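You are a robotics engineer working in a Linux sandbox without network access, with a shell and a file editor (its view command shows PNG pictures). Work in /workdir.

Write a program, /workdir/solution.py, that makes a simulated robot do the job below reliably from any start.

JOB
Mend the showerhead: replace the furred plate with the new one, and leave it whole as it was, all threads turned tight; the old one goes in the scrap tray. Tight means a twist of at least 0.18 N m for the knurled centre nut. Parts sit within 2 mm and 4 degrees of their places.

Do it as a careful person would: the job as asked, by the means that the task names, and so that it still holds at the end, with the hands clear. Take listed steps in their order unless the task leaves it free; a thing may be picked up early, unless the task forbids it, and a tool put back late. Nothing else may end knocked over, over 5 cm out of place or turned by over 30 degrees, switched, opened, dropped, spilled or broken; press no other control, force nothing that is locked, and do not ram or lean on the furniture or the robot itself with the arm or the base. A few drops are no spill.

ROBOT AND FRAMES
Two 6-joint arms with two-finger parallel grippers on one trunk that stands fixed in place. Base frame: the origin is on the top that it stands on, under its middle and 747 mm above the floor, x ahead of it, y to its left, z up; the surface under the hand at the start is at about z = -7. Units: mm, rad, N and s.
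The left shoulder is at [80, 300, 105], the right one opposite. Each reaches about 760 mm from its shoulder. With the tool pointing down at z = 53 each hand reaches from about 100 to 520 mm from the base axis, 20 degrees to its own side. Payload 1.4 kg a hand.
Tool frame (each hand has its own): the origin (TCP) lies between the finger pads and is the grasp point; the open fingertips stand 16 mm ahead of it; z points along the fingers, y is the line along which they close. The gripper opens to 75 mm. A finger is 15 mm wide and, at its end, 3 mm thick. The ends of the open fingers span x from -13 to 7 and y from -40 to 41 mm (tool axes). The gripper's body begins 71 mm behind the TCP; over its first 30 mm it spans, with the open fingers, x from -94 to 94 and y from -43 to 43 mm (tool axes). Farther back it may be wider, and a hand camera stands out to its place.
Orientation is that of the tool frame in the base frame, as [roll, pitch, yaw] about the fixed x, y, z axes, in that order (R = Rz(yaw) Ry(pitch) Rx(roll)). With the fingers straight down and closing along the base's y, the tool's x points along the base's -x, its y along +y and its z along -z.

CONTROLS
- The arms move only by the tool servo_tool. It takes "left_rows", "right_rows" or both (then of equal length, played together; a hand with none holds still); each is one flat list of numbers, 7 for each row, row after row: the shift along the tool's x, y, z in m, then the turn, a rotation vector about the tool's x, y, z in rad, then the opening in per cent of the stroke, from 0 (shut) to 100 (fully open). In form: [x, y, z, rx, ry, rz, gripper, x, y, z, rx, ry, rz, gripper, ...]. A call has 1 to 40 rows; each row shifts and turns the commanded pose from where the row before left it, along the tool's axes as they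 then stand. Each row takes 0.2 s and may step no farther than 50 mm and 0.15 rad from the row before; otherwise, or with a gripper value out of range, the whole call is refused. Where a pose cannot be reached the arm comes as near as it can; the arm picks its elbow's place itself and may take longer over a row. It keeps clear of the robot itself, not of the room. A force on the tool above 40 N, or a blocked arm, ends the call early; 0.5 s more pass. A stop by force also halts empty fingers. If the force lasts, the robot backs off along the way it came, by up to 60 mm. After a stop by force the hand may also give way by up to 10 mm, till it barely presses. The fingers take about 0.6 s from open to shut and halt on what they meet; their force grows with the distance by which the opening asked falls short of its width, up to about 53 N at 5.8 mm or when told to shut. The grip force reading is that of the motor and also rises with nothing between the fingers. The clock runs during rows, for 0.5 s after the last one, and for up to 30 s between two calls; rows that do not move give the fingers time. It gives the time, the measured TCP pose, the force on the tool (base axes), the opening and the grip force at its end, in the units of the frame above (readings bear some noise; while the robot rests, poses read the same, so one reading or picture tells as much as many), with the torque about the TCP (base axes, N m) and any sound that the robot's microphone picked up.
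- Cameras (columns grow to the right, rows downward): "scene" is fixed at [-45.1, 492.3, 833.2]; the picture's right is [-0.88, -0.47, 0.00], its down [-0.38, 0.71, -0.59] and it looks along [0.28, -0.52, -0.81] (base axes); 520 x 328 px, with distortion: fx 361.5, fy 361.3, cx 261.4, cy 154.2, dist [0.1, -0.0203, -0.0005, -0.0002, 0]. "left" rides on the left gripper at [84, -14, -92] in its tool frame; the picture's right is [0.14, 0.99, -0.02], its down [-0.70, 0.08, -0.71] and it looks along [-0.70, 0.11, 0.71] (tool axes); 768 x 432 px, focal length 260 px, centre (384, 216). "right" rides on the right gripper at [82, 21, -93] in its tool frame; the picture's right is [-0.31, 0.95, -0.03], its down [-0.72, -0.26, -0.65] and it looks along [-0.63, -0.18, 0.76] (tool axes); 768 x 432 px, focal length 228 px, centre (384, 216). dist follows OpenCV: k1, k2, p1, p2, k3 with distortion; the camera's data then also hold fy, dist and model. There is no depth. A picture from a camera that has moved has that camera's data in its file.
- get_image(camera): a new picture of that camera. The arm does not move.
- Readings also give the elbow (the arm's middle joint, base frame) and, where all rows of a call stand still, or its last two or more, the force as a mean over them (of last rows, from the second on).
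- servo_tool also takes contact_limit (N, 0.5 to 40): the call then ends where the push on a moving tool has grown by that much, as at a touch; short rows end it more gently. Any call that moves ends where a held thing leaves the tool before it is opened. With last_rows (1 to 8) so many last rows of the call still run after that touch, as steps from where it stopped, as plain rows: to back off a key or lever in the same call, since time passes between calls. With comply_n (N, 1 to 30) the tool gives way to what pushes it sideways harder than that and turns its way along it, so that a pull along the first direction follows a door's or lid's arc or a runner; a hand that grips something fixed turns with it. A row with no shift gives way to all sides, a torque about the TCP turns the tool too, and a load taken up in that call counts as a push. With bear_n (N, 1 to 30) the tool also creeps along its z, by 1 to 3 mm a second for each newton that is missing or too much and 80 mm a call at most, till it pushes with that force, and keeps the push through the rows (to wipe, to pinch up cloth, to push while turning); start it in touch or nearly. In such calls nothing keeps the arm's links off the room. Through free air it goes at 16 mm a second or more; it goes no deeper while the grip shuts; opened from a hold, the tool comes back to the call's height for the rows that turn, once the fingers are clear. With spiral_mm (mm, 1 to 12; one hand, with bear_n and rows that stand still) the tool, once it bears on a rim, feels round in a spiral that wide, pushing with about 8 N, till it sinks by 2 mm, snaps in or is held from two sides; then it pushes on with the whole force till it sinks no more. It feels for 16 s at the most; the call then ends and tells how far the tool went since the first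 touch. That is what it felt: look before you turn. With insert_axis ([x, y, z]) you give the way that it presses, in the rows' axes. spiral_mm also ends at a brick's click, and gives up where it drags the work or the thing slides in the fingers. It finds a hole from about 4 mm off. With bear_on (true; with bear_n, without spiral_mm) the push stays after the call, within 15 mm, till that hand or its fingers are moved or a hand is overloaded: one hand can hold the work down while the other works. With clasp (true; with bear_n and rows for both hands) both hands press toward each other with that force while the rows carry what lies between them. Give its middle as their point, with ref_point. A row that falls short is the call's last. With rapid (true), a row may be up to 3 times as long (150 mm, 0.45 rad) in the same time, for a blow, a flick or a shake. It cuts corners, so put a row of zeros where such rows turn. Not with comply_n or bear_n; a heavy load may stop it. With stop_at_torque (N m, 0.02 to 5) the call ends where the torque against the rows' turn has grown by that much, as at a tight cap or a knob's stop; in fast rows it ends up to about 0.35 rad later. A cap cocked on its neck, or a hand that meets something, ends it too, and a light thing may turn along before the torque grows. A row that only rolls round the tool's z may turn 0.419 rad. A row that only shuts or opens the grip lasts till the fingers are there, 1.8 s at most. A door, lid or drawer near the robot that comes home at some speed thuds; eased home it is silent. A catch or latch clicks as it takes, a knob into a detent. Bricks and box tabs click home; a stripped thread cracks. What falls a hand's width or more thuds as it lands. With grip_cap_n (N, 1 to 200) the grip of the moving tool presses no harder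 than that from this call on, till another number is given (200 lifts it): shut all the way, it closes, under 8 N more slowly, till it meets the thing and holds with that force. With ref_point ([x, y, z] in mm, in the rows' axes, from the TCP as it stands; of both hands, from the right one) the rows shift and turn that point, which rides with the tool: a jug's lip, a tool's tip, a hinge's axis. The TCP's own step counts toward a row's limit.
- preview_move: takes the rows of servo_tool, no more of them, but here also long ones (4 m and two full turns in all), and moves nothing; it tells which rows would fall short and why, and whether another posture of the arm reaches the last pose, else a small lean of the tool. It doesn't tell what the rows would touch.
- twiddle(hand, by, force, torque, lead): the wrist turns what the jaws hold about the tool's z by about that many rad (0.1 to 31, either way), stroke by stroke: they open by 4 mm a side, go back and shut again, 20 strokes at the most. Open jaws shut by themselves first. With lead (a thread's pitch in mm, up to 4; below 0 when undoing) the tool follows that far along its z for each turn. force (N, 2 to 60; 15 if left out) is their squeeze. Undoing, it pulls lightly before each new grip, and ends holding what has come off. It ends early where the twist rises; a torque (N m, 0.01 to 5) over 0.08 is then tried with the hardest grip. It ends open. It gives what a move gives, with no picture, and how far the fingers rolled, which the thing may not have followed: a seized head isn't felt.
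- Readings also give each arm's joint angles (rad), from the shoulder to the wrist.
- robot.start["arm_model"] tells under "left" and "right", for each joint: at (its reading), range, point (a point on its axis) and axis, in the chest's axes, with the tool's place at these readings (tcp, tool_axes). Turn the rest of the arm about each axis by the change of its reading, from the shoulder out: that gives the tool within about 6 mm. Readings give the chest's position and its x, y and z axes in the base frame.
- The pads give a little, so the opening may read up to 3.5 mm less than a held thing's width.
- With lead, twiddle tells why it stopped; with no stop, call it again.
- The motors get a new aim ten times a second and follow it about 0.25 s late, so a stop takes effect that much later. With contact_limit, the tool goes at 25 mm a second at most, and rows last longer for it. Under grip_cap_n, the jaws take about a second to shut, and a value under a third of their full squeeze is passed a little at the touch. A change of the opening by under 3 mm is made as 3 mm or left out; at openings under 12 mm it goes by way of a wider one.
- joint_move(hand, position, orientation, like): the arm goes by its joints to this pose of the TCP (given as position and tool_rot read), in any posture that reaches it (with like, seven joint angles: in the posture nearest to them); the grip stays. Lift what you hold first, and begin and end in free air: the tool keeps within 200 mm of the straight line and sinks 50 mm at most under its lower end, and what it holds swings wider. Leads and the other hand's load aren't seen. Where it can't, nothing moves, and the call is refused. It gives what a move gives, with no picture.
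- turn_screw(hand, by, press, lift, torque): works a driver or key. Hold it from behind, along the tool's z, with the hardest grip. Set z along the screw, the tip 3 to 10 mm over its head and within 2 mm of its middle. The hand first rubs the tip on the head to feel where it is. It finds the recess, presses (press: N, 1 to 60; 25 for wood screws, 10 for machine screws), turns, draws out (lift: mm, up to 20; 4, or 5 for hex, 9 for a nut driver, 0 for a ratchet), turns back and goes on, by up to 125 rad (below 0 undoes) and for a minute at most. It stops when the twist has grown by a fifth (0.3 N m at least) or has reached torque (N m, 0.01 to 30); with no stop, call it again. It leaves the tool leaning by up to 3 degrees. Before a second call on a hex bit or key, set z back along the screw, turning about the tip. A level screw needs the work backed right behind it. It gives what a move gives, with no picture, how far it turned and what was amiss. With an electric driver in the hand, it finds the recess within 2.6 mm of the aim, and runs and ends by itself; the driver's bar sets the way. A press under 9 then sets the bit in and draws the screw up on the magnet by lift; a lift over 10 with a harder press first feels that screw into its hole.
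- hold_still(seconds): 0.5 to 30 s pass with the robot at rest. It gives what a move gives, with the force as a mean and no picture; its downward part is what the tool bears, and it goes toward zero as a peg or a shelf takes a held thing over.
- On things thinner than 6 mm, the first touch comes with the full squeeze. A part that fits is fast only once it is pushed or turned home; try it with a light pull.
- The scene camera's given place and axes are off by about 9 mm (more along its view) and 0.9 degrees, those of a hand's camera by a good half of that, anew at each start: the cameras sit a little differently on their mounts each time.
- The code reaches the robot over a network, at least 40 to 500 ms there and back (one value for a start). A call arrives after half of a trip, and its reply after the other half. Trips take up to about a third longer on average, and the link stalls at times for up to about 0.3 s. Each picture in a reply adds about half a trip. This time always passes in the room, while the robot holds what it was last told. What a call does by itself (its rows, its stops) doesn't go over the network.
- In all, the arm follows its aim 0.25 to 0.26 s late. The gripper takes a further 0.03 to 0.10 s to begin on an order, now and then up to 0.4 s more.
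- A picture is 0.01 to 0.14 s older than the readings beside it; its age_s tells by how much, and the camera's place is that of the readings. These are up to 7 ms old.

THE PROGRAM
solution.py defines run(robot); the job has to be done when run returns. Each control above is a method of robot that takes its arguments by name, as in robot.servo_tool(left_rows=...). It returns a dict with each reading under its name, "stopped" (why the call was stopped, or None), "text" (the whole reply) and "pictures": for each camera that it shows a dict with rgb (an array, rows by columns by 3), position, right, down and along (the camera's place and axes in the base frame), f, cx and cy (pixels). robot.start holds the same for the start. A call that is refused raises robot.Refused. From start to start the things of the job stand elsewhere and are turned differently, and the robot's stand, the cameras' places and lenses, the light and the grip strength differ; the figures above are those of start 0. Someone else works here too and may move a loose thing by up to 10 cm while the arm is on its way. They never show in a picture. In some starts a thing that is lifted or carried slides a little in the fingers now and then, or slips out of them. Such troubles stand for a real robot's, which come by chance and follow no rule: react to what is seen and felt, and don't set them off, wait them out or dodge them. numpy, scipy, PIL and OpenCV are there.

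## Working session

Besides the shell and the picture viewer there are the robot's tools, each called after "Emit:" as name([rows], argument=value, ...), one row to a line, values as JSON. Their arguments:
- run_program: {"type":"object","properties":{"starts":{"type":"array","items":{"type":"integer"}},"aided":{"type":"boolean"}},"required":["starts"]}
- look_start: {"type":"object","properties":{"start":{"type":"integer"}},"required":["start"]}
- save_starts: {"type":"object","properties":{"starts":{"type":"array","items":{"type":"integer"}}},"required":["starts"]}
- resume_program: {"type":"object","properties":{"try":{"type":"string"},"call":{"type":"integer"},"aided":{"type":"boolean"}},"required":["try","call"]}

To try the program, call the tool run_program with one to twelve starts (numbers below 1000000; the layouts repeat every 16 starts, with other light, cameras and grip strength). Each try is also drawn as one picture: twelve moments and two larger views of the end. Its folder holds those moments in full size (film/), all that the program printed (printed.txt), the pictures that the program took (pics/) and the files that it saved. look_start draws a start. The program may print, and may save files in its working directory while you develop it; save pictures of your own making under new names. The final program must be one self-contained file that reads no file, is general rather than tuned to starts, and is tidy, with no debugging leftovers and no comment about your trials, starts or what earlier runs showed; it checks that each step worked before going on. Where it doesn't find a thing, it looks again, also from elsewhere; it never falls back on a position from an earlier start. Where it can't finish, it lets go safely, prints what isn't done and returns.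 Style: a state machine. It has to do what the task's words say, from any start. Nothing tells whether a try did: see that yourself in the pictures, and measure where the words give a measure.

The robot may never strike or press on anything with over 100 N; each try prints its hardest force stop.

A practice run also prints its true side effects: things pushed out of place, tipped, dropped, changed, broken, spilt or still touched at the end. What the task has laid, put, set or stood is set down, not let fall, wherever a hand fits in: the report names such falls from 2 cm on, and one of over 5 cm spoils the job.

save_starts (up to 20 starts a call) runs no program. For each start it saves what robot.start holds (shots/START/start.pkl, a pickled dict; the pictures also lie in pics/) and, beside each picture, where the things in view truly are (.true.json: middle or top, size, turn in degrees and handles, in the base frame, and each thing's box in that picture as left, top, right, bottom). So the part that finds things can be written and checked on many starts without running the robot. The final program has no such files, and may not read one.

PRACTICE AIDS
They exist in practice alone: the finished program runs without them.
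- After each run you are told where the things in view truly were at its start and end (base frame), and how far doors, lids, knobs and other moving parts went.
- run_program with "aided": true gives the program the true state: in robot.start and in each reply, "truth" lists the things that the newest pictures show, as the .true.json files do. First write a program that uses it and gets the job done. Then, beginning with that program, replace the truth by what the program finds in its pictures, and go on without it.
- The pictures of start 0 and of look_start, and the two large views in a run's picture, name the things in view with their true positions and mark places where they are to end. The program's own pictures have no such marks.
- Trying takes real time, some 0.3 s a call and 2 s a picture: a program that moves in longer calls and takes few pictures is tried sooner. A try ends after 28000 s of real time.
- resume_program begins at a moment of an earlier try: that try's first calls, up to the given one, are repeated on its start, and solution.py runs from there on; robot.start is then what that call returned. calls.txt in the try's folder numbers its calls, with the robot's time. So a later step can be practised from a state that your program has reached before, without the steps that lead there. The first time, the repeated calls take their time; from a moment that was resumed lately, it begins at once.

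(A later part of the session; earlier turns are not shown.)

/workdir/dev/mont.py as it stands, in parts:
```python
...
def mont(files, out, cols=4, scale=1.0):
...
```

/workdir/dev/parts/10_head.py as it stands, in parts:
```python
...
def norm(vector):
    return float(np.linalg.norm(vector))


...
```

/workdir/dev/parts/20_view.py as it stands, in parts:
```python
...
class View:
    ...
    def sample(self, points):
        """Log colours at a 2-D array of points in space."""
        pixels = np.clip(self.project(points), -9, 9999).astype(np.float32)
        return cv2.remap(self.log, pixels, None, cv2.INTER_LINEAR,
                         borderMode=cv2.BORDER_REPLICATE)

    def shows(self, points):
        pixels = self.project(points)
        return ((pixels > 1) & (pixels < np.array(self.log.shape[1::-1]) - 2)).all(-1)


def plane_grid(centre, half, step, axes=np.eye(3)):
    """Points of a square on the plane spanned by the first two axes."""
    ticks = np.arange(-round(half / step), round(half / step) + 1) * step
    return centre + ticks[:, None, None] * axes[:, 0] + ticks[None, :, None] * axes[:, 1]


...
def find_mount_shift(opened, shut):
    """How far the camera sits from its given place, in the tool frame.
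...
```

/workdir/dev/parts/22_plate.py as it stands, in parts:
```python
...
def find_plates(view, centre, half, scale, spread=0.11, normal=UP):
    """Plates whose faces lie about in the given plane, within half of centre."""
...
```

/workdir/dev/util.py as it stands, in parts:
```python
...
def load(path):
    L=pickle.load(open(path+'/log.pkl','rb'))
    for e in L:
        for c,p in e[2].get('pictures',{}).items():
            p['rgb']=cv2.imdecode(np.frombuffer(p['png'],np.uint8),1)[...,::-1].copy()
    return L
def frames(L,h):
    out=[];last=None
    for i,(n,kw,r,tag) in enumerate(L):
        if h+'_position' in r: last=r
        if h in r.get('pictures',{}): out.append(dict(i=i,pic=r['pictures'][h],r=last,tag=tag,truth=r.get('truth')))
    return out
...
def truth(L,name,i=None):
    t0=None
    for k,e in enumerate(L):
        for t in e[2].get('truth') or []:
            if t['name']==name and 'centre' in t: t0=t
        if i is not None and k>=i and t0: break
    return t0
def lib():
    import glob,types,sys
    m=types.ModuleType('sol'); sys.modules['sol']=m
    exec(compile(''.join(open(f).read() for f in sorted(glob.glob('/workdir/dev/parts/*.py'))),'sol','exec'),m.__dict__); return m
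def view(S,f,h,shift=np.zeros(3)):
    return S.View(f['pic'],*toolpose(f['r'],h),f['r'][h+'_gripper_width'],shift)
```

```bash
cd /workdir/dev; for f in parts/*.py util.py kin.py x_base.py x_mot.py x1.py a5.py; do echo "#### $f"; cat $f; done
```

```text
#### parts/10_head.py
"""Replace the furred plate of a showerhead with the new one.

The arms' readings are some millimetres and degrees off, so every grasp and
every fit is aimed with the hand's own camera from close by.  A pose found
that way is "apparent": it is valid for that arm in about that posture.
Lengths are in mm, angles in rad, forces in N and torques in N m.
"""
from dataclasses import dataclass

import cv2
import numpy as np
from scipy import fft
from scipy.optimize import least_squares
from scipy.spatial.transform import Rotation

UP = np.array([0.0, 0.0, 1.0])

# The parts at scale 1; heights count from a plate's nozzle face.
PLATE_RADIUS = 45.0
NOZZLE_RINGS = ((21.0, 12), (30.0, 24), (39.0, 36))   # radius, count

# The hand, in its tool frame.
STROKE = 75.0
TIP_CORNER = np.array([6.0, 1.2, 16.0])   # of a shut finger, as the camera sees it


def turn(rotvec):
    return Rotation.from_rotvec(rotvec).as_matrix()


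def rotvec_of(matrix):
    return Rotation.from_matrix(matrix).as_rotvec()


def norm(vector):
    return float(np.linalg.norm(vector))


def swing(a, b):
    """The shortest rotation that takes unit vector a to unit vector b."""
    axis = np.cross(a, b)
    return turn(axis / max(norm(axis), 1e-9) * np.arctan2(norm(axis), a @ b))


def angle_between(a, b):
    return float(np.arctan2(norm(np.cross(a, b)), a @ b))


def blur(image, sigma):
    return cv2.GaussianBlur(image.astype(np.float32), (0, 0), sigma)


#### parts/20_view.py
# --------------------------------------------------------------------- vision

class View:
    """A hand camera's picture, as log colours, with the pose it was taken from."""

    def __init__(self, picture, tcp, tool, width, mount_shift):
        self.log = np.log(picture["rgb"].astype(np.float32) + 8.0)
        self.tcp, self.tool, self.width = tcp, tool, width
        self.origin = np.asarray(picture["position"]) + tool @ mount_shift
        axes = np.column_stack([picture[k] for k in ("right", "down", "along")])
        self.axes = Rotation.from_matrix(axes).as_matrix()
        self.focal = picture["f"]
        self.middle = np.array([picture["cx"], picture["cy"]]) - 0.5

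    def project(self, points):
        local = (points - self.origin) @ self.axes
        return local[..., :2] / np.maximum(local[..., 2:], 1.0) * self.focal + self.middle

    def sample(self, points):
        """Log colours at a 2-D array of points in space."""
        pixels = np.clip(self.project(points), -9, 9999).astype(np.float32)
        return cv2.remap(self.log, pixels, None, cv2.INTER_LINEAR,
                         borderMode=cv2.BORDER_REPLICATE)

    def shows(self, points):
        pixels = self.project(points)
        return ((pixels > 1) & (pixels < np.array(self.log.shape[1::-1]) - 2)).all(-1)


def plane_grid(centre, half, step, axes=np.eye(3)):
    """Points of a square on the plane spanned by the first two axes."""
    ticks = np.arange(-round(half / step), round(half / step) + 1) * step
    return centre + ticks[:, None, None] * axes[:, 0] + ticks[None, :, None] * axes[:, 1]


def wedge_tip(contrast, mask):
    """Row and column of the top of a wedge, to a fraction of a pixel."""
    rows, cols = np.nonzero(mask)
    top = rows.min()
    level = 0.5 * np.median(contrast[top + 8:top + 24][mask[top + 8:top + 24]])
    near = cv2.dilate(mask.astype(np.uint8), np.ones((7, 7))) > 0
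    solid = near & (contrast > level)
    top = np.argmax(solid.sum(1) >= 4)
    return np.array([top - 0.5, np.nonzero(solid[top:top + 4])[1].mean()])


def find_mount_shift(opened, shut):
    """How far the camera sits from its given place, in the tool frame.

    The two views differ only in the opening.  Returns None unless all three
    fingertips (two open, one shut) stand out and agree with each other.
    """
    step, half = 0.25, 70.0
    camera = (opened.origin - opened.tcp) @ opened.tool
    corner = TIP_CORNER * [1, 0, 1]
    ray = (corner - camera) * [1, 0, 1]
    axes = np.column_stack([np.cross(ray, [0, 1, 0]) / norm(ray), [0, 1, 0]])
    grid = plane_grid(corner, half, step, axes)[180:400]
    green = [blur(v.sample(v.tcp + grid @ v.tool.T) @ [-1, 2, 0], 1.5) for v in (opened, shut)]
    change = green[1] - green[0]
    change -= np.median(change)
    tips = []
    for contrast, wanted in ((change, 2), (-change, 1)):
        mask = cv2.morphologyEx((contrast > 0.2).astype(np.uint8), cv2.MORPH_OPEN, np.ones((5, 5)))
        count, labels, stats, _ = cv2.connectedComponentsWithStats(mask)
        wedges = [k for k in 1 + np.argsort(-stats[1:, 4])[:wanted]
                  if stats[k, 1] > 0 and stats[k, 3] > 30 and stats[k, 4] > 600]
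        if len(wedges) < wanted:
            return None
        tips += [grid[0, 0] + axes @ wedge_tip(contrast, labels == k) * step for k in wedges]
    one, other, both = tips
    ratio = (opened.width + 2 * TIP_CORNER[1]) / norm(one - other)
    level = abs((one - other) @ axes[:, 0]) < 2.5
    if not (level and 0.7 < ratio < 1.35 and norm((one + other) / 2 - both) < 1.0):
        return None
    return corner - ((one + other + 2 * both) / 4 - camera) * ratio - camera


#### parts/22_plate.py
@dataclass
class Seen:
    """A round part: the middle and normal of a plate's nozzle face or the nut's top."""
    name: str
    centre: np.ndarray
    normal: np.ndarray
    quality: float = 1.0


NOZZLES = np.array([[radius * np.cos(a), radius * np.sin(a), 0.0]
                    for radius, count in NOZZLE_RINGS
                    for a in np.arange(count) * 2 * np.pi / count])


def nozzle_response(colours, step):
    """Nozzles are bluer than the face around them, on the old plate and the new."""
    blue = colours[..., 2] - colours[..., 0]
    size = int(4.5 / step) * 2 + 1
    disc = cv2.getStructuringElement(cv2.MORPH_ELLIPSE, (size, size))
    dots = cv2.morphologyEx(blur(blue, 0.7 / step), cv2.MORPH_TOPHAT, disc)
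    return blur(dots, 1.2 / step) - blur(dots, 2.4 / step)


def ring_candidates(view, centre, axes, half, scales):
    """Places on a plane that show rings of dots: (score, centre, scale, phase)."""
    grid = plane_grid(centre, half + 50, 1.0, axes)
    dots = nozzle_response(view.sample(grid), 1.0) * view.shows(grid)
    dots /= np.sqrt(blur(dots ** 2, 4.0)) + 0.003
    size = fft.next_fast_len(len(grid))
    spectrum = fft.fft2(dots, (size, size))
    ticks = np.fft.fftfreq(size, 1 / size).astype(np.float32)
    radii = np.hypot(ticks[:, None], ticks[None, :])
    angles = np.arctan2(ticks[None, :], ticks[:, None])
    found = []
    for scale in scales:
        waves = []
        for radius, count in NOZZLE_RINGS[1:]:
            near = abs(radii - radius * scale) < 3
            ring = np.exp(-0.5 * (radii[near] - radius * scale) ** 2)
            kernel = np.zeros((size, size), np.complex64)
            kernel[near] = ring / ring.sum() * np.exp(1j * count * angles[near])
            waves.append(fft.ifft2(spectrum * fft.fft2(kernel))[50:len(grid) - 50, 50:len(grid) - 50])
        score = np.sqrt(abs(waves[0]) * abs(waves[1]))
        for i, j in np.argwhere((score > 0.2) & (score == cv2.dilate(score, np.ones((15, 15))))):
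            phases = (np.angle(waves[1][i, j]) + 2 * np.pi * np.arange(3)) / 36
            phase = max(phases, key=lambda a: np.cos(24 * a - np.angle(waves[0][i, j])))
            found.append((score[i, j], grid[i + 50, j + 50], scale, phase))
    return sorted(found, key=lambda candidate: -candidate[0])


def fit_plate(view, centre, axes, scale):
    """Refine a plate's pose on its nozzles.  None if too few of them agree."""
    step, half = 0.4, 50.0
    ticks = np.arange(-6, 7)
    cells = np.round((NOZZLES[:, :2] + half) / step).astype(int)
    for tolerance in (1.0, 0.5, 0.25, 0.2):
        grid = plane_grid(centre, half, step, axes * scale)
        dots = nozzle_response(view.sample(grid), step)
        model, spots = [], []
        for nozzle, (i, j) in zip(NOZZLES, cells):
            window = dots[i - 6:i + 7, j - 6:j + 7]
            a, b = np.unravel_index(window.argmax(), window.shape)
            if 0 < a < 12 and 0 < b < 12 and window[a, b] > 0.005 and view.shows(grid[i, j]):
                weight = np.maximum(window - 0.6 * window[a, b], 0)
                shift = np.array([weight.sum(1) @ ticks, weight.sum(0) @ ticks]) / weight.sum()
                model.append(nozzle * scale)
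                spots.append(grid[i, j] + axes[:, :2] @ shift * step * scale)
        if len(model) < 28:
            return None
        model, rays = np.array(model), np.array(spots) - view.origin

        def misses(x):
            frame = turn(x[3:] / 50) @ axes
            eye, along = (view.origin - centre - x[:3]) @ frame, rays @ frame
            return (eye - along * eye[2] / along[:, 2:] - model)[:, :2].ravel()

        fit = least_squares(misses, np.zeros(6), loss="cauchy", f_scale=tolerance, max_nfev=30)
        centre, axes = centre + fit.x[:3], turn(fit.x[3:] / 50) @ axes
    good = np.hypot(*fit.fun.reshape(-1, 2).T) < 0.55
    if good.sum() < 32:
        return None
    on = view.sample((centre + model[good] @ axes.T)[None])[0]
    beside = model[good] * (1 - 4.5 * scale / np.linalg.norm(model[good], axis=1))[:, None]
    red, green, blue = np.median(on - view.sample((centre + beside @ axes.T)[None])[0], axis=0)
    if red < -0.03 and green - red > 0.07 and green > 0.5 * red:
        name = "new plate"
    elif red > 0 and blue > 0.06:
        name = "old plate"
    else:
        return None
    seen = Seen(name, centre, axes[:, 2], good.sum() / len(NOZZLES))
    seen.dbg = (red, green, blue, np.median(np.hypot(*fit.fun.reshape(-1, 2).T)[good]))  #DBG
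    return seen


def find_plates(view, centre, half, scale, spread=0.11, normal=UP):
    """Plates whose faces lie about in the given plane, within half of centre."""
    axes = swing(UP, normal)
    steps = round(spread / 0.035)
    scales = scale * np.exp(0.035 * np.arange(-steps, steps + 1))
    plates, failures = [], 0
    for _, spot, size, phase in ring_candidates(view, centre, axes, half, scales):
        spot = view.origin + (spot - view.origin) * scale / size
        if any(angle_between(spot - view.origin, p.centre - view.origin) < 0.08 for p in plates):
            continue
        plate = fit_plate(view, spot, axes @ turn(UP * phase), scale)
        if plate:
            plate.score = _  #DBG
            plates.append(plate)
        else:
            failures += 1
            if failures == 10:
                break
    return plates


#### util.py
import pickle, cv2, numpy as np
from scipy.spatial.transform import Rotation as Rot
from scipy.optimize import least_squares
from scipy.ndimage import map_coordinates, gaussian_filter1d
np.set_printoptions(precision=2,suppress=True,linewidth=220)
def load(path):
    L=pickle.load(open(path+'/log.pkl','rb'))
    for e in L:
        for c,p in e[2].get('pictures',{}).items():
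            p['rgb']=cv2.imdecode(np.frombuffer(p['png'],np.uint8),1)[...,::-1].copy()
    return L
def frames(L,h):
    out=[];last=None
    for i,(n,kw,r,tag) in enumerate(L):
        if h+'_position' in r: last=r
        if h in r.get('pictures',{}): out.append(dict(i=i,pic=r['pictures'][h],r=last,tag=tag,truth=r.get('truth')))
    return out
def camR(p): 
    M=np.stack([p['right'],p['down'],p['along']],1); u,s,vt=np.linalg.svd(M); return u@vt
def proj(p,X):
    Y=(X-p['position'])@camR(p)
    return Y[...,:2]/Y[...,2:]*p['f']+[p['cx'],p['cy']]
def toolpose(r,h): return np.array(r[h+'_position']),Rot.from_euler('xyz',r[h+'_tool_rot']).as_matrix()
def truth(L,name,i=None):
    t0=None
    for k,e in enumerate(L):
        for t in e[2].get('truth') or []:
            if t['name']==name and 'centre' in t: t0=t
        if i is not None and k>=i and t0: break
    return t0
def lib():
    import glob,types,sys
    m=types.ModuleType('sol'); sys.modules['sol']=m
    exec(compile(''.join(open(f).read() for f in sorted(glob.glob('/workdir/dev/parts/*.py'))),'sol','exec'),m.__dict__); return m
def view(S,f,h,shift=np.zeros(3)):
    return S.View(f['pic'],*toolpose(f['r'],h),f['r'][h+'_gripper_width'],shift)
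#### kin.py
import numpy as np
from scipy.spatial.transform import Rotation as Rot
class Kin:
    def __init__(s,m,chest):
        s.j=[0,1,3,4,5,6]
        s.at=np.array(m['at'])[s.j]; s.rng=np.array(m['range'])[s.j]
        s.pt=np.array(m['point'])[s.j]+chest; s.ax=np.array(m['axis'])[s.j]; s.ax/=np.linalg.norm(s.ax,axis=1)[:,None]
        s.tcp=np.array(m['tcp'])+chest; s.R0=Rot.from_matrix(np.array(m['tool_axes']).T).as_matrix()
    def fk(s,q):
        Rs=Rot.from_rotvec(s.ax*(q-s.at)[:,None]).as_matrix()
        R=np.eye(3);t=np.zeros(3);A=[];P=[]
        for Rj,a,p in zip(Rs,s.ax,s.pt):
            A.append(R@a);P.append(R@p+t)
            t=t+R@(p-Rj@p);R=R@Rj
        p=R@s.tcp+t;A=np.array(A)
        return p,R@s.R0,np.vstack([np.cross(A,p-np.array(P)).T,A.T])
    def ik(s,p,R,q=None):
        q=s.at.copy() if q is None else q.copy()
        for i in range(60):
            p0,R0,J=s.fk(q)
            e=np.r_[p-p0,200*Rot.from_matrix(R@R0.T).as_rotvec()]
            if np.linalg.norm(e)<1e-3: return q
            J[3:]*=200
            d=np.linalg.solve(J.T@J+np.eye(6),J.T@e); q+=d*min(1,0.4/abs(d).max())
        return None
#### x_base.py
import numpy as np, pickle, time, cv2
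from scipy.spatial.transform import Rotation as Rot
LOG=[]
def strip(r):
    d={}
    for k,v in r.items():
        if k=='pictures':
            d[k]={c:{**{a:b for a,b in p.items() if a!='rgb'},'png':cv2.imencode('.png',p['rgb'][...,::-1])[1].tobytes()} for c,p in v.items()}
        else: d[k]=v
    return d
class R:
    def __init__(s,robot):
        s.r=robot; s.last=robot.start; LOG.append(('start',{},strip(robot.start),''))
        s.tag=''
    def call(s,name,**kw):
        t=time.time()
        r=getattr(s.r,name)(**kw)
        LOG.append((name,kw,strip(r),s.tag))
        if 'left_position' in r: s.last=r
        s.dt=time.time()-t
        return r
    def pose(s,h):
        return np.array(s.last[h+'_position']),Rot.from_euler('xyz',s.last[h+'_tool_rot']).as_matrix()
def down(yaw=0.0,pitch=0.0):
    return Rot.from_euler('z',yaw).as_matrix()@np.diag([-1.,1,-1])@Rot.from_euler('y',pitch).as_matrix()
def rows_between(p0,R0,p1,R1,g,step=30,astep=0.12):
    rv=Rot.from_matrix(R0.T@R1).as_rotvec()
    n=max(1,int(np.ceil(max(np.linalg.norm(p1-p0)/step,np.linalg.norm(rv)/astep))))
    out=[];Rc=R0
    for i in range(n):
        out+=list(Rc.T@(p1-p0)/n/1000)+list(rv/n)+[g]
        Rc=Rc@Rot.from_rotvec(rv/n).as_matrix()
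    return [float(x) for x in out]
def save():
    pickle.dump(LOG,open('log.pkl','wb'))
np.set_printoptions(precision=2,suppress=True,linewidth=200)
def show(r,h,o,label=''):
    p1,R1=r.pose(h)
    extra={k[:30]:str(v)[:70] for k,v in o.items() if not k.startswith(('stopped in','left_','right_','chest','left joints','right joints')) and k not in('text','time','truth','pictures') and v is not None}
    print(label,'t',o['time'],'dt%.0f'%r.dt,p1,np.degrees(Rot.from_matrix(R1@down().T).as_euler('xyz')),'F',o[h+'_contact_force'],'T',o[h+'_torque'],'w',o[h+'_gripper_width'],o[h+'_grasp_force'],extra)
def mv(r,h,p,Rm,g=100,n=1,quiet=False,step=30,**kw):
    for i in range(n):
        p0,R0=r.pose(h)
        o=r.call('servo_tool',**{h+'_rows':rows_between(p0,R0,np.array(p,float),Rm,g,step)},**kw)
    if not quiet: show(r,h,o,'mv')
    return o
def grip(r,h,g,**kw):
    o=r.call('servo_tool',**{h+'_rows':[0,0,0,0,0,0,g]*2},**kw); show(r,h,o,'grip'); return o
def pic(r,c): return r.call('get_image',camera=c)
def tru(o,names=('knurled centre nut',)):
    for t in o['truth']:
        if t['name'] in names and 'centre' in t: print('   TRUE',t['name'][:6],t['centre'],t['yaw'],t['tilt'],t['foot_top_z'])
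def roll(r,h,a,g,dz=0,st=0.15,**kw):
    n=int(np.ceil(abs(a)/st))
    o=r.call('servo_tool',**{h+'_rows':[0,0,dz/n/1000,0,0,a/n,g]*n},**kw); show(r,h,o,'roll'); return o
#### x_mot.py
class Arm:
    def __init__(s,r,h):
        s.r=r;s.h=h;st=r.r.start
        s.K=Kin(st['arm_model'][h],np.array(st['chest position'])); s.base=s.K.pt[0][:2]; s.side=1 if h=='left' else -1
    def q(s): return np.array(s.r.last[s.h+'_joint angles'])[s.K.j]
    def az(s,p): d=p[:2]-s.base; return np.arctan2(d[1],d[0])
    def polar(s,rad,az,z): return np.r_[s.base+rad*np.array([np.cos(az),np.sin(az)]),z]
    def lean(s,p,R,q):
        a=s.az(p); ax=np.array([np.sin(a),-np.cos(a),0])
        for t in np.arange(0,0.9,0.015):
            R1=Rot.from_rotvec(ax*t).as_matrix()@R
            q1=s.K.ik(p,R1,q)
            if q1 is not None and q1[3]<s.K.rng[3,1]-0.03: return R1,q1
        return R,q
    def go(s,p,rel,g=100,n=1,label='go'):
        p=np.array(p,float); p0,R0=s.r.pose(s.h); q=s.q()
        y0=np.arctan2(-R0[1,0],-R0[0,0]); a0=s.az(p0); a1=s.az(p)
        rel0=(y0-a0+np.pi)%(2*np.pi)-np.pi
        t0=Rot.from_matrix(R0@down(y0).T).as_rotvec()
        r0=np.linalg.norm(p0[:2]-s.base); r1=np.linalg.norm(p[:2]-s.base)
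        N=int(max(1,np.ceil(max(np.linalg.norm([r1-r0,(a1-a0)*max(r0,r1),p[2]-p0[2]])/35,(abs(a1+rel-a0-rel0)+np.linalg.norm(t0))/0.125))))
        rows=[];pc,Rc=p0,R0
        for i in range(1,N+1):
            u=i/N; a=a0+u*(a1-a0)
            pi=s.polar(r0+u*(r1-r0),a,p0[2]+u*(p[2]-p0[2]))
            Ri,q=s.lean(pi,Rot.from_rotvec(t0*(1-u)).as_matrix()@down(a+rel0+u*(rel-rel0)),q)
            rows+=rows_between(pc,Rc,pi,Ri,g,48,0.148); pc,Rc=pi,Ri
        for k in range(0,len(rows),280):
            o=s.r.call('servo_tool',**{s.h+'_rows':rows[k:k+280]})
        errs=[]
        for k in range(n):
            if k: o=mv(s.r,s.h,pc,Rc,g,quiet=True)
            errs.append(s.r.pose(s.h)[0]-p)
        print(label,s.h,p,rel,'err',*errs,'F',o[s.h+'_contact_force'],'T',o[s.h+'_torque'],o['stopped'] or '',[v[:70] for k,v in o.items() if 'out of reach' in k])
        return o
#### x1.py
def run(robot):
    r=R(robot)
    T={}
    def look(c,tag):
        r.tag=tag; o=pic(r,c); r.tag=''
        for t in o['truth']:
            if 'centre' in t: T[t['name']]=np.array(t['centre'])
    try:
        A={h:Arm(r,h) for h in('left','right')}
        for h in('right','left'):
            a=A[h]; s=a.side
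            a.go(a.polar(230,a.az(r.pose(h)[0]),160),0)
            a.go(a.polar(200,0.5*s,160),0); look(h,'open')
            a.go(a.polar(200,0.5*s,160),0,g=0);grip(r,h,0); look(h,'shut')
            a.go(a.polar(200,-0.2*s,180),0,g=0); look(h,'survey')
            a.go(a.polar(200,-0.9*s,180),0,g=0); look(h,'survey')
            a.go(a.polar(330,-0.7*s,170),-1.2*s,g=0); look(h,'survey')
            a.go(a.polar(330,0.0*s,170),1.2*s,g=0); look(h,'survey')
            for n,z in(('scrap tray',110),('new plate',60)):
                if n in T and np.linalg.norm(T[n][:2]-a.base)<420:
                    a.go(T[n]+[0,0,140],-1.2*s)
                    a.go(T[n]+[0,0,z],-1.2*s,n=2); look(h,n)
                    a.go(T[n]+[0,0,140],-1.2*s); look(h,n)
            a.go(a.polar(200,0.7*s,160),0)
        look('scene','parked')
        a=A['left'];h='left'; H=T['knurled centre nut']
        a.go(H+[0,0,70],0)
        for rel in(0,-1.4,0,1.4,0):
            a.go(H+[0,0,60],rel,n=2); look(h,'head')
            a.go(H+[0,0,32],rel,n=4); look(h,'head')
        for d in ([30,0,0],[-30,0,0],[0,30,0],[0,-30,0],[0,0,-15]):
            a.go(H+[0,0,32]+d,1.4 if 0 else 0)
            a.go(H+[0,0,32],0,n=1); look(h,'head')
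        a.go(H+[0,0,70],0)
    finally: save()
#### a5.py
from util import *
S=lib(); A=[]
for s in (1,2,3,4,6,7,9,10,12,13):
    L=load(f'runs/011_start{s}'); o=[]
    for h in('left','right'):
        F={f['tag']:f for f in frames(L,h)}
        sh=S.find_mount_shift(view(S,F['open'],h),view(S,F['shut'],h)); o.append(sh)
        if sh is not None: A.append(sh)
    print(s,*o)
print(np.mean(A,0),np.std(A,0))
```

View /workdir/start0/pics/000_scene.png

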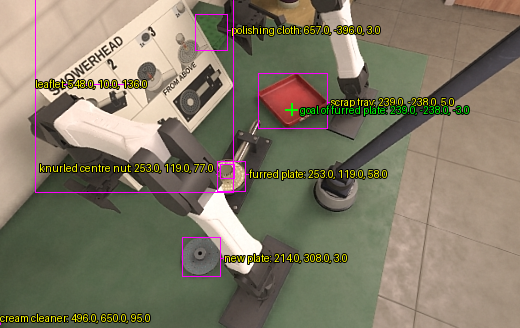

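```bash
cd /workdir; cat > dev/a6.py <<'E'
from util import *
import time
S=lib()
for s in (1,2,3,4,6,7,9,10,12,13):
    L=load(f'runs/011_start{s}')
    T={n:truth(L,n) for n in('new plate','furred plate','knurled centre nut')}
    if s==1: print({t['name'] for e in L for t in e[2].get('truth') or []}); print(T)
    break
E
PYTHONPATH=dev python dev/a6.py; cat dev/mont.py
```

```text
import sys, cv2, numpy as np
def mont(files, out, cols=4, scale=1.0):
    ims=[cv2.imread(f) if isinstance(f,str) else f for f in files]
    ims=[cv2.resize(i,None,fx=scale,fy=scale,interpolation=cv2.INTER_CUBIC if scale>1 else cv2.INTER_AREA) for i in ims]
    h=max(i.shape[0] for i in ims); w=max(i.shape[1] for i in ims)
    rows=(len(ims)+cols-1)//cols
    M=np.zeros((rows*h,cols*w,3),np.uint8)
    for k,i in enumerate(ims):
        M[k//cols*h:k//cols*h+i.shape[0],k%cols*w:k%cols*w+i.shape[1]]=i
    cv2.imwrite(out,M)
if __name__=='__main__':
    mont(sys.argv[4:],sys.argv[1],int(sys.argv[2]),float(sys.argv[3]))Traceback (most recent call last):
  File "/workdir/dev/a6.py", line 1, in <module>
    from util import *
  File "/workdir/dev/util.py", line 1, in <module>
    import pickle, cv2, numpy as np
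ModuleNotFoundError: No module named 'cv2'
```

```bash
cd /workdir; echo $PYTHONPATH; python dev/a6.py
```

```text
{'scrap tray', 'new plate', 'leaflet', 'knurled centre nut', 'cream cleaner flip lid', 'polishing cloth', 'furred plate', 'cream cleaner'}
{'new plate': {'name': 'new plate', 'centre': [252.0, 413.0, 8.0], 'size': [91.0, 91.0, 20.0], 'yaw': 167.0, 'tilt': 0, 'foot_top_z': [-2.0, 18.0]}, 'furred plate': {'name': 'furred plate', 'centre': [290.0, 218.0, 64.0], 'size': [91.0, 91.0, 20.0], 'yaw': -76.0, 'tilt': 0, 'foot_top_z': [54.0, 74.0]}, 'knurled centre nut': {'name': 'knurled centre nut', 'centre': [290.0, 218.0, 83.0], 'size': [34.0, 34.0, 16.0], 'yaw': -159.0, 'tilt': 0, 'foot_top_z': [75.0, 91.0]}}
```

```bash
cd /workdir; cat > dev/a6.py <<'E'
from util import *
import time,sys
S=lib(); OUT={}
for s in (1,2,3,4,6,7,9,10,12,13):
    L=load(f'runs/011_start{s}')
    h='left'; Fs=frames(L,h); F={f['tag']:f for f in Fs}
    sh=S.find_mount_shift(view(S,F['open'],h),view(S,F['shut'],h))
    print('start',s,sh)
    if sh is None: sh=np.zeros(3)
    for f in Fs:
        if f['tag'] not in('head','new plate'): continue
        t=truth(L,'furred plate' if f['tag']=='head' else 'new plate',f['i']); sc=t['size'][0]/90
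        c=np.array(t['centre']); c[2]=t['foot_top_z'][0]+5
        v=view(S,f,h,sh); t0=time.time()
        P=S.find_plates(v,c,40,sc); dt=time.time()-t0
        OUT[s,f['i']]=[(p.name,p.centre,p.normal) for p in P]
        print('  ',f['tag'][:4],v.tcp-c,'%.1fs'%dt,*[(p.name[:3],p.centre-c,np.degrees(p.normal[:2]),round(p.quality,2),round(float(p.score),2),np.array(p.dbg)) for p in P])
E
python dev/a6.py | sed 's/array//g; s/np.float64//g' | head -75
```

```text
start 1 [3.43 4.01 6.63]
   new  [-0.9 -0.6 63.7] 0.1s ('new', ([ 2.28, -6.12, -1.21]), ([0.73, 2.26]), (0.97), 0.68, ([-0.39,  0.19,  0.18,  0.05]))
   new  [  0.1  -0.9 139.4] 0.1s ('new', ([ 1.32, -9.64, -1.29]), ([0.85, 2.26]), (1.0), 0.67, ([-0.2 ,  0.21,  0.2 ,  0.06]))
   head [ 0.5  0.5 84.3] 0.0s ('old', ([-1.28, -2.06,  0.43]), ([1.44, 1.79]), (0.79), 0.43, ([0.19, 0.23, 0.33, 0.17]))
   head [-0.8  0.3 55.5] 0.0s ('old', ([-0.3 , -0.81,  0.77]), ([1.55, 1.74]), (0.75), 0.38, ([0.2 , 0.24, 0.35, 0.14]))
   head [-0.3  0.2 84.6] 0.0s ('old', ([-2.99, -3.52, -0.89]), ([2.99, 1.84]), (0.82), 0.44, ([0.2 , 0.25, 0.36, 0.18]))
   head [-0.8 -0.1 55.3] 0.0s ('old', ([-1.45, -2.43, -0.77]), ([2.89, 2.29]), (0.79), 0.37, ([0.18, 0.24, 0.35, 0.16]))
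   head [-0.3 -0.2 84.9] 0.0s ('old', ([-0.87, -0.8 ,  0.72]), ([1.82, 1.77]), (0.76), 0.4, ([0.2 , 0.24, 0.34, 0.15]))
   head [ 0.   0.3 55.4] 0.0s ('old', ([-0.48, -0.56,  0.68]), ([1.62, 1.67]), (0.75), 0.36, ([0.21, 0.25, 0.36, 0.16]))
   head [ 0.2  1.1 84.2] 0.0s ('old', ([-3.58, -1.37,  0.73]), ([1.48, 0.85]), (0.81), 0.42, ([0.2 , 0.25, 0.36, 0.15]))
   head [-0.5 -0.4 55.6] 0.0s ('old', ([-2.79, -1.22,  1.06]), ([1.61, 0.83]), (0.76), 0.35, ([0.19, 0.23, 0.34, 0.14]))
   head [-0.2  0.2 83.4] 0.0s ('old', ([-1.42, -2.29,  0.77]), ([1.9 , 1.75]), (0.78), 0.41, ([0.18, 0.23, 0.33, 0.13]))
   head [-0.2  0.  55.1] 0.0s ('old', ([-0.34, -1.33,  0.92]), ([1.42, 1.54]), (0.76), 0.37, ([0.19, 0.24, 0.35, 0.18]))
   head [ 5.6  1.1 55.5] 0.0s ('old', ([-0.68, -1.56,  1.05]), ([1.54, 1.61]), (0.74), 0.38, ([0.2 , 0.24, 0.35, 0.14]))
   head [-4.3 -0.2 56.8] 0.0s ('old', ([-0.17, -0.43,  0.98]), ([1.64, 1.61]), (0.75), 0.34, ([0.19, 0.23, 0.34, 0.17]))
   head [-3.3  3.  56.1] 0.0s ('old', ([-0.65, -1.48,  0.85]), ([1.72, 1.78]), (0.72), 0.35, ([0.19, 0.23, 0.34, 0.14]))
   head [ 3.4 -2.  55.6] 0.0s ('old', ([ 0.05, -0.21,  0.95]), ([1.53, 1.59]), (0.76), 0.36, ([0.19, 0.23, 0.34, 0.14]))
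   head [-2.5  1.4 53.1] 0.0s ('old', ([ 0.04, -0.27,  0.91]), ([1.61, 1.58]), (0.72), 0.36, ([0.19, 0.23, 0.34, 0.16]))
start 2 [-10.8   -5.57  10.57]
   new  [-0.6  0.  63.8] 0.0s ('new', ([ 2.65, -0.27, -1.8 ]), ([ 0.06, -1.34]), (0.97), 0.66, ([-0.36,  0.23,  0.27,  0.05]))
   new  [ -0.6  -0.5 137.2] 0.0s ('new', ([ 2.  ,  1.97, -2.21]), ([ 0.17, -1.47]), (1.0), 0.59, ([-0.22,  0.2 ,  0.24,  0.06]))
   head [-0.1 -0.1 80.7] 0.0s ('old', ([ 4.  , -1.03, -2.05]), ([-0.53, -0.75]), (0.85), 0.4, ([0.2 , 0.25, 0.38, 0.14]))
   head [-0.2  0.4 52.1] 0.0s ('old', ([ 3.79, -0.86, -1.54]), ([-0.55, -0.56]), (0.82), 0.37, ([0.2 , 0.24, 0.38, 0.15]))
   head [ 0.2  0.2 80.7] 0.0s ('old', ([ 3.59, -4.2 , -0.77]), ([-0.43, -0.37]), (0.88), 0.39, ([0.22, 0.25, 0.39, 0.21]))
   head [ 0.1 -0.4 52.8] 0.0s ('old', ([ 3.14, -5.59, -0.87]), ([-0.81, -0.38]), (0.75), 0.4, ([0.21, 0.25, 0.39, 0.13]))
   head [ 0.5 -0.1 80.2] 0.0s ('old', ([ 4.5 ,  0.08, -1.79]), ([-0.48, -0.52]), (0.85), 0.39, ([0.2 , 0.24, 0.37, 0.13]))
   head [-0.3  0.5 51.9] 0.0s ('old', ([ 3.9 , -0.77, -1.51]), ([-0.69, -0.67]), (0.81), 0.38, ([0.19, 0.23, 0.37, 0.15]))
   head [-0.2  0.3 81.6] 0.1s ('old', ([ 1.67,  2.32, -2.86]), ([-0.83, -0.63]), (0.83), 0.39, ([0.2 , 0.23, 0.38, 0.14]))
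   head [-0.6  0.5 52.1] 0.0s ('old', ([ 1.09,  1.41, -2.78]), ([-0.94, -0.56]), (0.82), 0.34, ([0.23, 0.26, 0.4 , 0.13]))
   head [ 0.7  0.6 79.9] 0.1s ('old', ([ 3.58, -1.36, -1.64]), ([-0.64, -0.61]), (0.85), 0.39, ([0.19, 0.24, 0.38, 0.16]))
   head [-0.6  0.5 51.9] 0.1s ('old', ([ 3.93, -0.79, -1.51]), ([-0.98, -0.58]), (0.78), 0.37, ([0.18, 0.21, 0.36, 0.15]))
   head [ 3.9 -1.  52.1] 0.0s ('old', ([ 3.55, -1.54, -1.37]), ([-0.44, -0.57]), (0.79), 0.4, ([0.2 , 0.22, 0.36, 0.14]))
   head [-3.9  0.5 53.3] 0.1s ('old', ([ 4.3 , -0.65, -1.59]), ([-0.73, -0.44]), (0.78), 0.36, ([0.17, 0.21, 0.35, 0.13]))
   head [-3.1  5.8 52.5] 0.1s ('old', ([ 3.42, -1.8 , -1.8 ]), ([-0.86, -0.39]), (0.82), 0.34, ([0.2 , 0.23, 0.37, 0.16]))
   head [ 1.  -4.6 53.4] 0.1s ('old', ([ 4.78, -0.94, -1.74]), ([-0.69, -0.45]), (0.82), 0.4, ([0.2 , 0.23, 0.38, 0.13]))
   head [-2.   2.9 49.1] 0.0s ('old', ([ 3.92, -0.56, -1.5 ]), ([-0.88, -0.51]), (0.78), 0.39, ([0.19, 0.24, 0.38, 0.13]))
start 3 [ 1.44 -0.95  1.32]
   new  [-1.1  0.1 64.4] 0.1s ('new', ([-2.62, -3.45, -1.39]), ([3.13, 1.72]), (0.96), 0.63, ([-0.38,  0.22,  0.28,  0.05]))
   new  [ -2.7   0.7 139.8] 0.0s ('new', ([-6.92, -5.37, -1.02]), ([3.2 , 1.57]), (1.0), 0.63, ([-0.22,  0.22,  0.27,  0.07]))
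   head [-0.2  0.2 84.2] 0.1s ('old', ([-5.45,  2.86,  2.08]), ([4.  , 0.82]), (0.72), 0.36, ([0.18, 0.22, 0.38, 0.17]))
   head [-0.4 -0.1 54.2] 0.1s ('old', ([-3.5 ,  2.83,  1.57]), ([3.78, 1.01]), (0.69), 0.32, ([0.18, 0.23, 0.38, 0.22]))
   head [ 0.1  0.7 84.6] 0.0s ('old', ([-6.31,  5.37, -0.49]), ([3.7, 0. ]), (0.78), 0.41, ([0.18, 0.22, 0.38, 0.18]))
   head [ 0.2 -0.2 56.2] 0.1s ('old', ([-3.44,  5.66, -1.09]), ([4.1 , 0.24]), (0.76), 0.38, ([0.18, 0.23, 0.39, 0.17]))
   head [-0.3  0.  83.4] 0.1s ('old', ([-4.74,  3.97,  1.66]), ([3.98, 0.94]), (0.74), 0.39, ([0.18, 0.21, 0.37, 0.2 ]))
   head [ 0.2  0.1 54.7] 0.1s ('old', ([-3.02,  4.08,  1.26]), ([4.06, 0.86]), (0.68), 0.33, ([0.18, 0.22, 0.37, 0.16]))
   head [ 0.2  1.2 83.6] 0.1s ('old', ([-4.54,  2.07,  1.68]), ([2.73, 1.15]), (0.75), 0.42, ([0.19, 0.22, 0.39, 0.15]))
   head [ 0.3 -0.1 56.6] 0.0s ('old', ([-3.5 ,  1.96,  1.63]), ([3.06, 1.31]), (0.72), 0.36, ([0.19, 0.22, 0.38, 0.13]))
   head [ 0.1  0.1 85. ] 0.1s ('old', ([-5.71,  2.94,  1.9 ]), ([4.01, 0.77]), (0.78), 0.4, ([0.19, 0.22, 0.39, 0.16]))
   head [ 0.  -0.2 55.7] 0.1s ('old', ([-3.54,  3.05,  1.41]), ([3.96, 0.83]), (0.74), 0.34, ([0.17, 0.21, 0.36, 0.17]))
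   head [ 3.9 -2.5 54.8] 0.1s ('old', ([-3.95,  2.77,  1.78]), ([3.91, 1.09]), (0.65), 0.37, ([0.19, 0.23, 0.39, 0.16]))
   head [-3.9  0.  56.2] 0.1s ('old', ([-3.02,  3.98,  1.24]), ([3.95, 1.02]), (0.67), 0.33, ([0.18, 0.22, 0.37, 0.18]))
   head [-1.8  4.3 57.8] 0.1s ('old', ([-4.11,  2.96,  1.5 ]), ([3.81, 0.79]), (0.74), 0.33, ([0.18, 0.22, 0.37, 0.18]))
   head [ 1.  -2.6 55.5] 0.1s ('old', ([-2.81,  4.36,  1.53]), ([3.96, 0.97]), (0.71), 0.35, ([0.19, 0.22, 0.37, 0.13]))
   head [-1.   1.8 52.4] 0.1s ('old', ([-2.67,  4.03,  1.3 ]), ([3.95, 0.72]), (0.68), 0.34, ([0.19, 0.23, 0.39, 0.16]))
start 4 [-2.52  7.02 13.78]
   new  [-1.1 -1.3 63.9] 0.0s ('new', ([2.91, 1.67, 2.02]), ([-4.81, -0.55]), (0.97), 0.65, ([-0.42,  0.23,  0.34,  0.04]))
   new  [  0.5   0.  140. ] 0.0s ('new', ([9.1 , 3.26, 1.29]), ([-4.62, -0.67]), (1.0), 0.64, ([-0.24,  0.21,  0.29,  0.06]))
   head [ 7.9 -1.9 81.1] 0.0s ('old', ([ 5.92, -7.68,  0.56]), ([-4.93,  0.8 ]), (0.79), 0.4, ([0.2 , 0.24, 0.41, 0.15]))
   head [ 0.6  0.4 57.7] 0.0s ('old', ([ 5.34, -6.01,  0.47]), ([-5.28,  0.63]), (0.82), 0.37, ([0.19, 0.23, 0.39, 0.15]))
   head [ 0.6 -1.4 84.1] 0.0s ('old', ([ 2.51, -7.97,  4.6 ]), ([-4.85,  0.46]), (0.81), 0.41, ([0.19, 0.22, 0.39, 0.18]))
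   head [-0.6 -0.2 56.7] 0.1s ('old', ([ 0.69, -6.62,  4.32]), ([-4.98,  0.54]), (0.71), 0.34, ([0.2 , 0.23, 0.39, 0.13]))
   head [10.7 -2.6 83.7] 0.1s ('old', ([ 6.33, -6.23,  0.36]), ([-4.82,  1.09]), (0.81), 0.45, ([0.19, 0.24, 0.4 , 0.16]))
   head [ 0.9  0.  56.5] 0.0s ('old', ([ 5.51, -6.04,  0.82]), ([-5.58,  0.47]), (0.81), 0.38, ([0.2 , 0.25, 0.41, 0.16]))
   head [ 1.1 -0.2 85.1] 0.1s ('old', ([11.51,  2.22,  2.37]), ([-5.94, -0.51]), (0.83), 0.38, ([0.2 , 0.24, 0.41, 0.21]))
   head [-0.2  0.2 54.8] 0.0s ('old', ([8.48, 1.78, 2.48]), ([-5.84, -0.59]), (0.75), 0.3, ([0.22, 0.26, 0.41, 0.2 ]))
   head [10.6 -4.4 82.6] 0.1s ('old', ([ 6.11, -7.96,  0.68]), ([-4.88,  0.87]), (0.79), 0.43, ([0.2 , 0.24, 0.41, 0.16]))
   head [-0.8  0.4 58.9] 0.1s ('old', ([ 5.73, -4.91,  0.02]), ([-5.24,  0.52]), (0.76), 0.39, ([0.19, 0.22, 0.38, 0.15]))
   head [ 1.3  3.2 51.1] 0.0s ('old', ([ 4.87, -7.01,  0.29]), ([-5.51,  0.51]), (0.76), 0.36, ([0.18, 0.22, 0.39, 0.19]))
   head [-1.7 -3.6 57.3] 0.1s ('old', ([ 4.97, -5.02,  0.46]), ([-5.09,  0.78]), (0.79), 0.38, ([0.2 , 0.24, 0.42, 0.2 ]))
   head [-1.7  2.9 54.4] 0.1s ('old', ([ 4.65, -6.2 , -0.03]), ([-5.67,  0.89]), (0.78), 0.38, ([0.19, 0.22, 0.4 , 0.16]))
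   head [ 0.3 -1.8 49.6] 0.1s ('old', ([ 4.36, -5.16,  0.38]), ([-5.43,  0.44]), (0.78), 0.36, ([0.2 , 0.24, 0.4 , 0.18]))
   head [-0.9  0.4 55.4] 0.1s ('old', ([ 5.11, -4.83,  0.79]), ([-5.2 ,  0.69]), (0.79), 0.38, ([0.19, 0.23, 0.4 , 0.17]))
start 6 [-7.36 -4.81  1.59]
   new  [ 0.1  0.5 66.7] 0.0s ('new', ([ 4.47, -4.18, -0.12]), ([-0.51,  0.22]), (0.96), 0.77, ([-0.52,  0.21,  0.26,  0.05]))
   new  [ -0.4   0.3 138.1] 0.0s ('new', ([ 5.11, -3.63, -0.24]), ([-0.44,  0.21]), (1.0), 0.73, ([-0.31,  0.24,  0.28,  0.05]))Exception ignored on flushing sys.stdout:
BrokenPipeError: [Errno 32] Broken pipe
```

```bash
cd /workdir
cat > dev/a7.py <<'E'
from util import *
from mont import mont
import time,sys
S=lib(); ims=[]
for s in (1,2,3,4,6,7,9,10,12,13):
    L=load(f'runs/011_start{s}')
    for h in('left','right'):
        Fs=frames(L,h); F={f['tag']:f for f in Fs}
        sh=S.find_mount_shift(view(S,F['open'],h),view(S,F['shut'],h))
        if sh is None:
            ims+= [F['open']['pic']['rgb'][...,::-1],F['shut']['pic']['rgb'][...,::-1]]
            sh=np.zeros(3)
        o=[]
        for f in Fs:
            if f['tag']!='survey': continue
            v=view(S,f,h,sh); t0=time.time()
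            for n,z in(('new plate',0),('furred plate',55)):
                t=truth(L,n,f['i']); sc=t['size'][0]/90
                c=np.array(t['centre']); c[2]=t['foot_top_z'][0]+5
                if not v.shows(c): continue
                P=[p for p in S.find_plates(v,np.r_[v.tcp[:2],z],330,1.0) if p.name[0]==('n' if n[0]=='n' else 'o')]
                o.append('%s d%.0f %s'%(n[0],np.linalg.norm((c-v.origin)[:2]),[(int(np.linalg.norm(p.centre-c)),round(float(p.quality),2)) for p in P]))
            dt=time.time()-t0
        print(s,h[0],'%.1f'%dt,'; '.join(o))
mont(ims,'dev/m1.png',2,0.7)
E
python dev/a7.py
```

```text
1 l 0.2 n d169 [(7, 0.97)]; f d138 [(7, 0.74)]; f d170 [(4, 0.65)]; n d229 [(2, 0.97)]
1 r 0.0 n d613 []; f d438 []; n d580 []; f d383 []
2 l 0.2 n d166 [(24, 0.97)]; f d129 [(17, 0.81)]; f d140 [(21, 0.71)]; n d154 [(24, 0.97)]
2 r 0.0 n d600 []; f d382 []; n d542 []; f d330 []
3 l 0.2 n d141 [(10, 0.97)]; f d158 [(8, 0.68)]; n d218 [(12, 0.94)]; f d172 [(9, 0.46)]; f d55 [(9, 0.62)]; n d136 [(6, 0.99)]
3 r 0.0 n d552 []; f d378 []; n d491 []; f d316 []
4 l 0.2 n d74 [(14, 0.81)]; f d227 []; f d274 [(24, 0.49)]; n d200 [(23, 0.97)]
4 r 0.0 n d530 []; f d500 []; n d509 []; f d399 []
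6 l 0.0 n d139 [(17, 0.97)]; f d214 [(23, 0.72)]; n d185 [(20, 0.97)]; f d189 [(17, 0.61)]; f d140 [(18, 0.71)]
6 r 0.0 n d439 []; f d279 [(25, 0.44)]; n d370 []; f d238 []
7 l 0.2 n d270 []; f d265 [(15, 0.57)]; n d333 [(24, 0.82)]; f d273 []; f d101 [(11, 0.86)]; n d77 [(13, 0.81)]
7 r 0.0 n d577 []; f d391 []; n d556 []; f d376 []; n d437 []; f d253 []
9 l 0.0 f d216 [(22, 0.65)]; n d250 [(27, 0.93)]; f d208 []; n d280 [(30, 0.72)]; f d82 [(16, 0.86)]
9 r 0.0 f d358 []; n d190 [(26, 0.96)]; f d322 []; n d215 [(28, 0.89)]; f d241 []
10 l 0.0 f d294 [(16, 0.5)]; n d46 [(8, 0.61)]; f d273 []; n d174 [(9, 0.6)]; f d138 [(14, 0.72)]
10 r 0.0 f d328 [(14, 0.49)]; n d354 [(15, 0.76)]; f d312 []; n d366 []; f d194 []
12 l 0.0 f d264 [(21, 0.56)]; n d420 []; f d263 []; n d380 []; f d100 [(17, 0.83)]
12 r 0.0 n d96 [(18, 0.92)]; f d386 []; n d112 [(19, 1.0)]; f d360 []; f d246 []
13 l 0.0 n d159 [(13, 0.99)]; f d312 [(19, 0.5)]; n d189 [(30, 0.96)]; f d310 []; n d22 [(23, 0.72)]; f d165 [(24, 0.47)]
13 r 0.0 f d341 []; n d429 []; f d331 []; n d363 []; f d203 []
```

View /workdir/dev/m1.png

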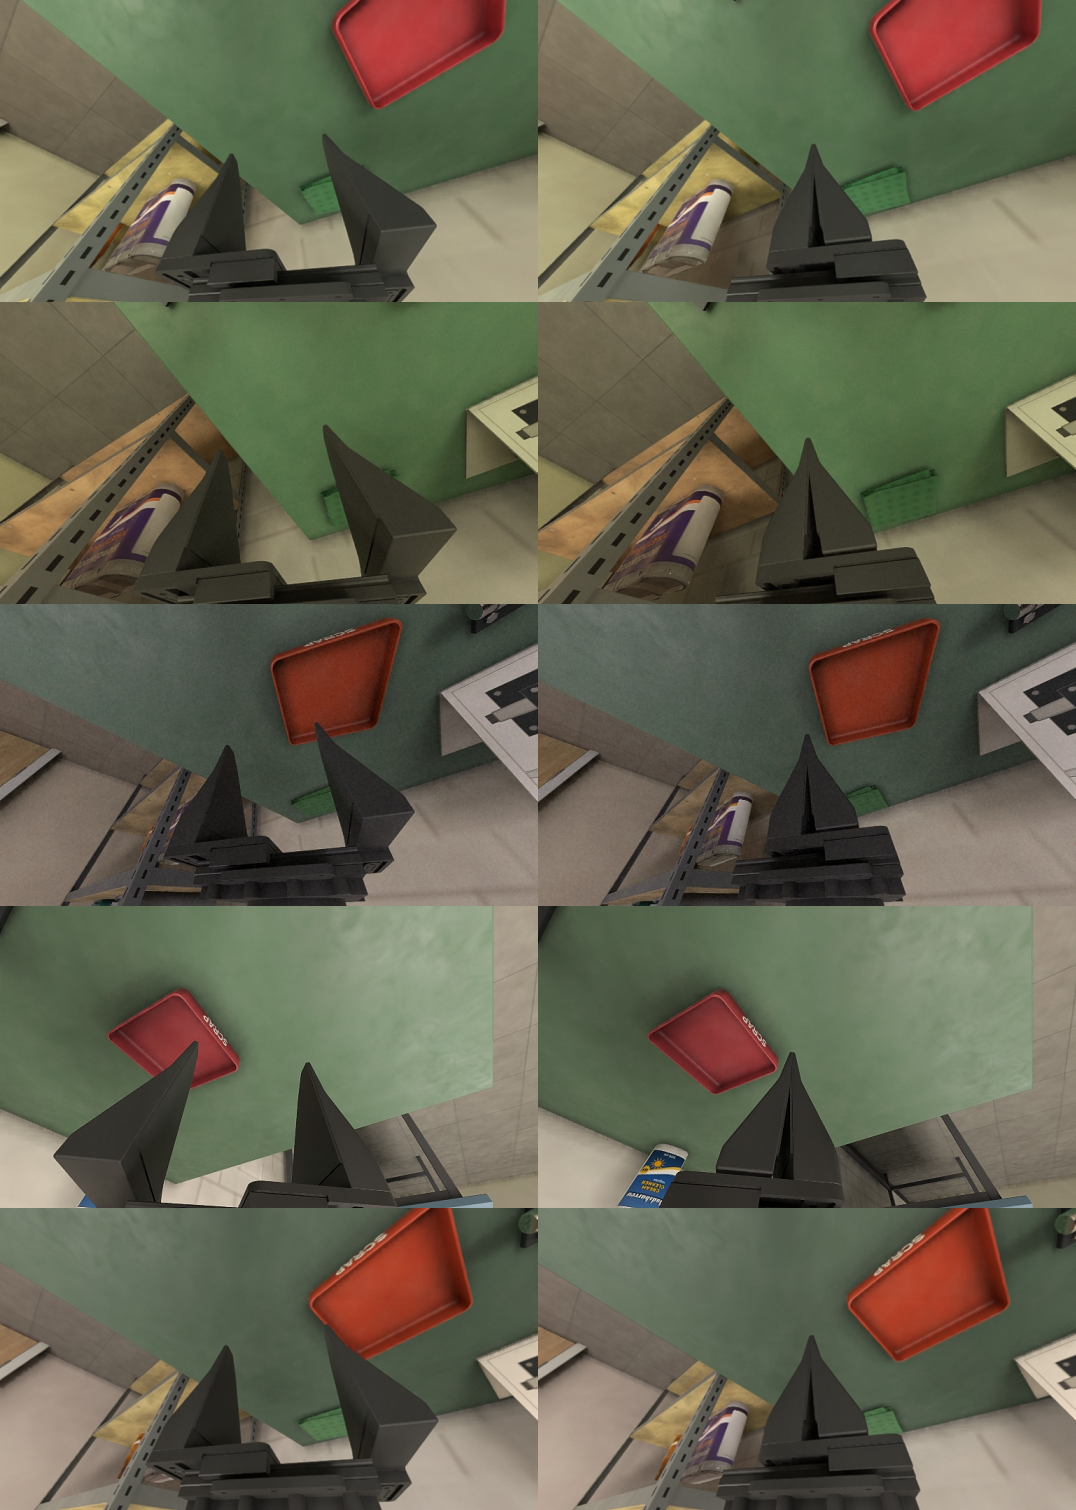

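```bash
cd /workdir; cat > dev/a8.py <<'E'
from util import *
from mont import mont
S=lib(); D=[]; ims=[]
for s in (1,2,3,4,6,7,9,10,13):
    L=load(f'runs/011_start{s}')
    h='left'; Fs=frames(L,h); F={f['tag']:f for f in Fs}
    sh=S.find_mount_shift(view(S,F['open'],h),view(S,F['shut'],h))
    A=[];b=[]
    for f in [f for f in Fs if f['tag']=='head'][:10]:
        t=truth(L,'furred plate',f['i']); sc=t['size'][0]/90
        c=np.array(t['centre']); c[2]=t['foot_top_z'][0]+5
        v=view(S,f,h,sh)
        p=S.find_plates(v,c,40,sc)[0]
        A.append(np.c_[np.eye(3),v.tool[:,:2]]); b.append(p.centre-c)
    x,res,*_=np.linalg.lstsq(np.vstack(A),np.hstack(b),rcond=None)
    print(s,sh,x,np.sqrt(res/30),F['open']['r']['left_gripper_width'],F['shut']['r']['left_gripper_width']); D.append(np.r_[x,sh])
    if s in(1,2,3):
      for k in('open','shut'):
        v=view(S,F[k],h,sh); g=S.plane_grid(np.array([6,0,0.]),55,0.125,np.array([[0,0,-1],[0,1,0],[1,0,0.]]).T)[270:560]
        im=np.clip(np.exp(v.sample(v.tcp+g@v.tool.T))*1.5-8,0,255).astype(np.uint8)[...,::-1].copy()
        for y in(-37.5,0,37.5): cv2.line(im,(int(440+y*8),0),(int(440+y*8),290),(0,0,255),1)
        ims.append(im)
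print(np.mean(D,0),np.std(D,0))
mont(ims,'dev/m1.png',2,0.9)
E
python dev/a8.py
```

```text
1 [3.43 4.01 6.63] [-2.41 -2.07  0.44 -1.    1.04] [0.66] 75.1 0.0
2 [-10.8   -5.57  10.57] [ 1.33 -1.73 -1.73 -1.78  2.58] [0.58] 74.9 0.0
3 [ 1.44 -0.95  1.32] [-3.57  3.8   1.16  0.67 -1.1 ] [0.95] 74.9 0.0
4 [-2.52  7.02 13.78] [ 3.63 -2.04  1.61 -4.21 -3.46] [1.5] 75.1 0.0
6 [-7.36 -4.81  1.59] [ 0.61 -3.2   4.18 -0.92  3.41] [0.38] 75.0 0.0
7 [-11.21  -1.05   4.96] [-2.67 -1.41  1.43 -1.31 -2.26] [0.63] 75.0 0.0
9 [-7.54  2.12  5.98] [-0.35  2.57  0.59 -1.16 -3.66] [0.48] 75.1 0.0
10 [-3.62  5.71  1.93] [ 0.54  8.84  1.45 -0.3  -3.61] [0.65] 75.0 0.0
13 [ 5.5  -0.59 -4.26] [ -4.35 -12.56   3.43  -1.62   1.97] [1.11] 75.0 0.0
[-0.8  -0.87  1.4  -1.29 -0.57 -3.63  0.65  4.72] [2.46 5.51 1.61 1.24 2.69 5.76 4.15 5.07]
```

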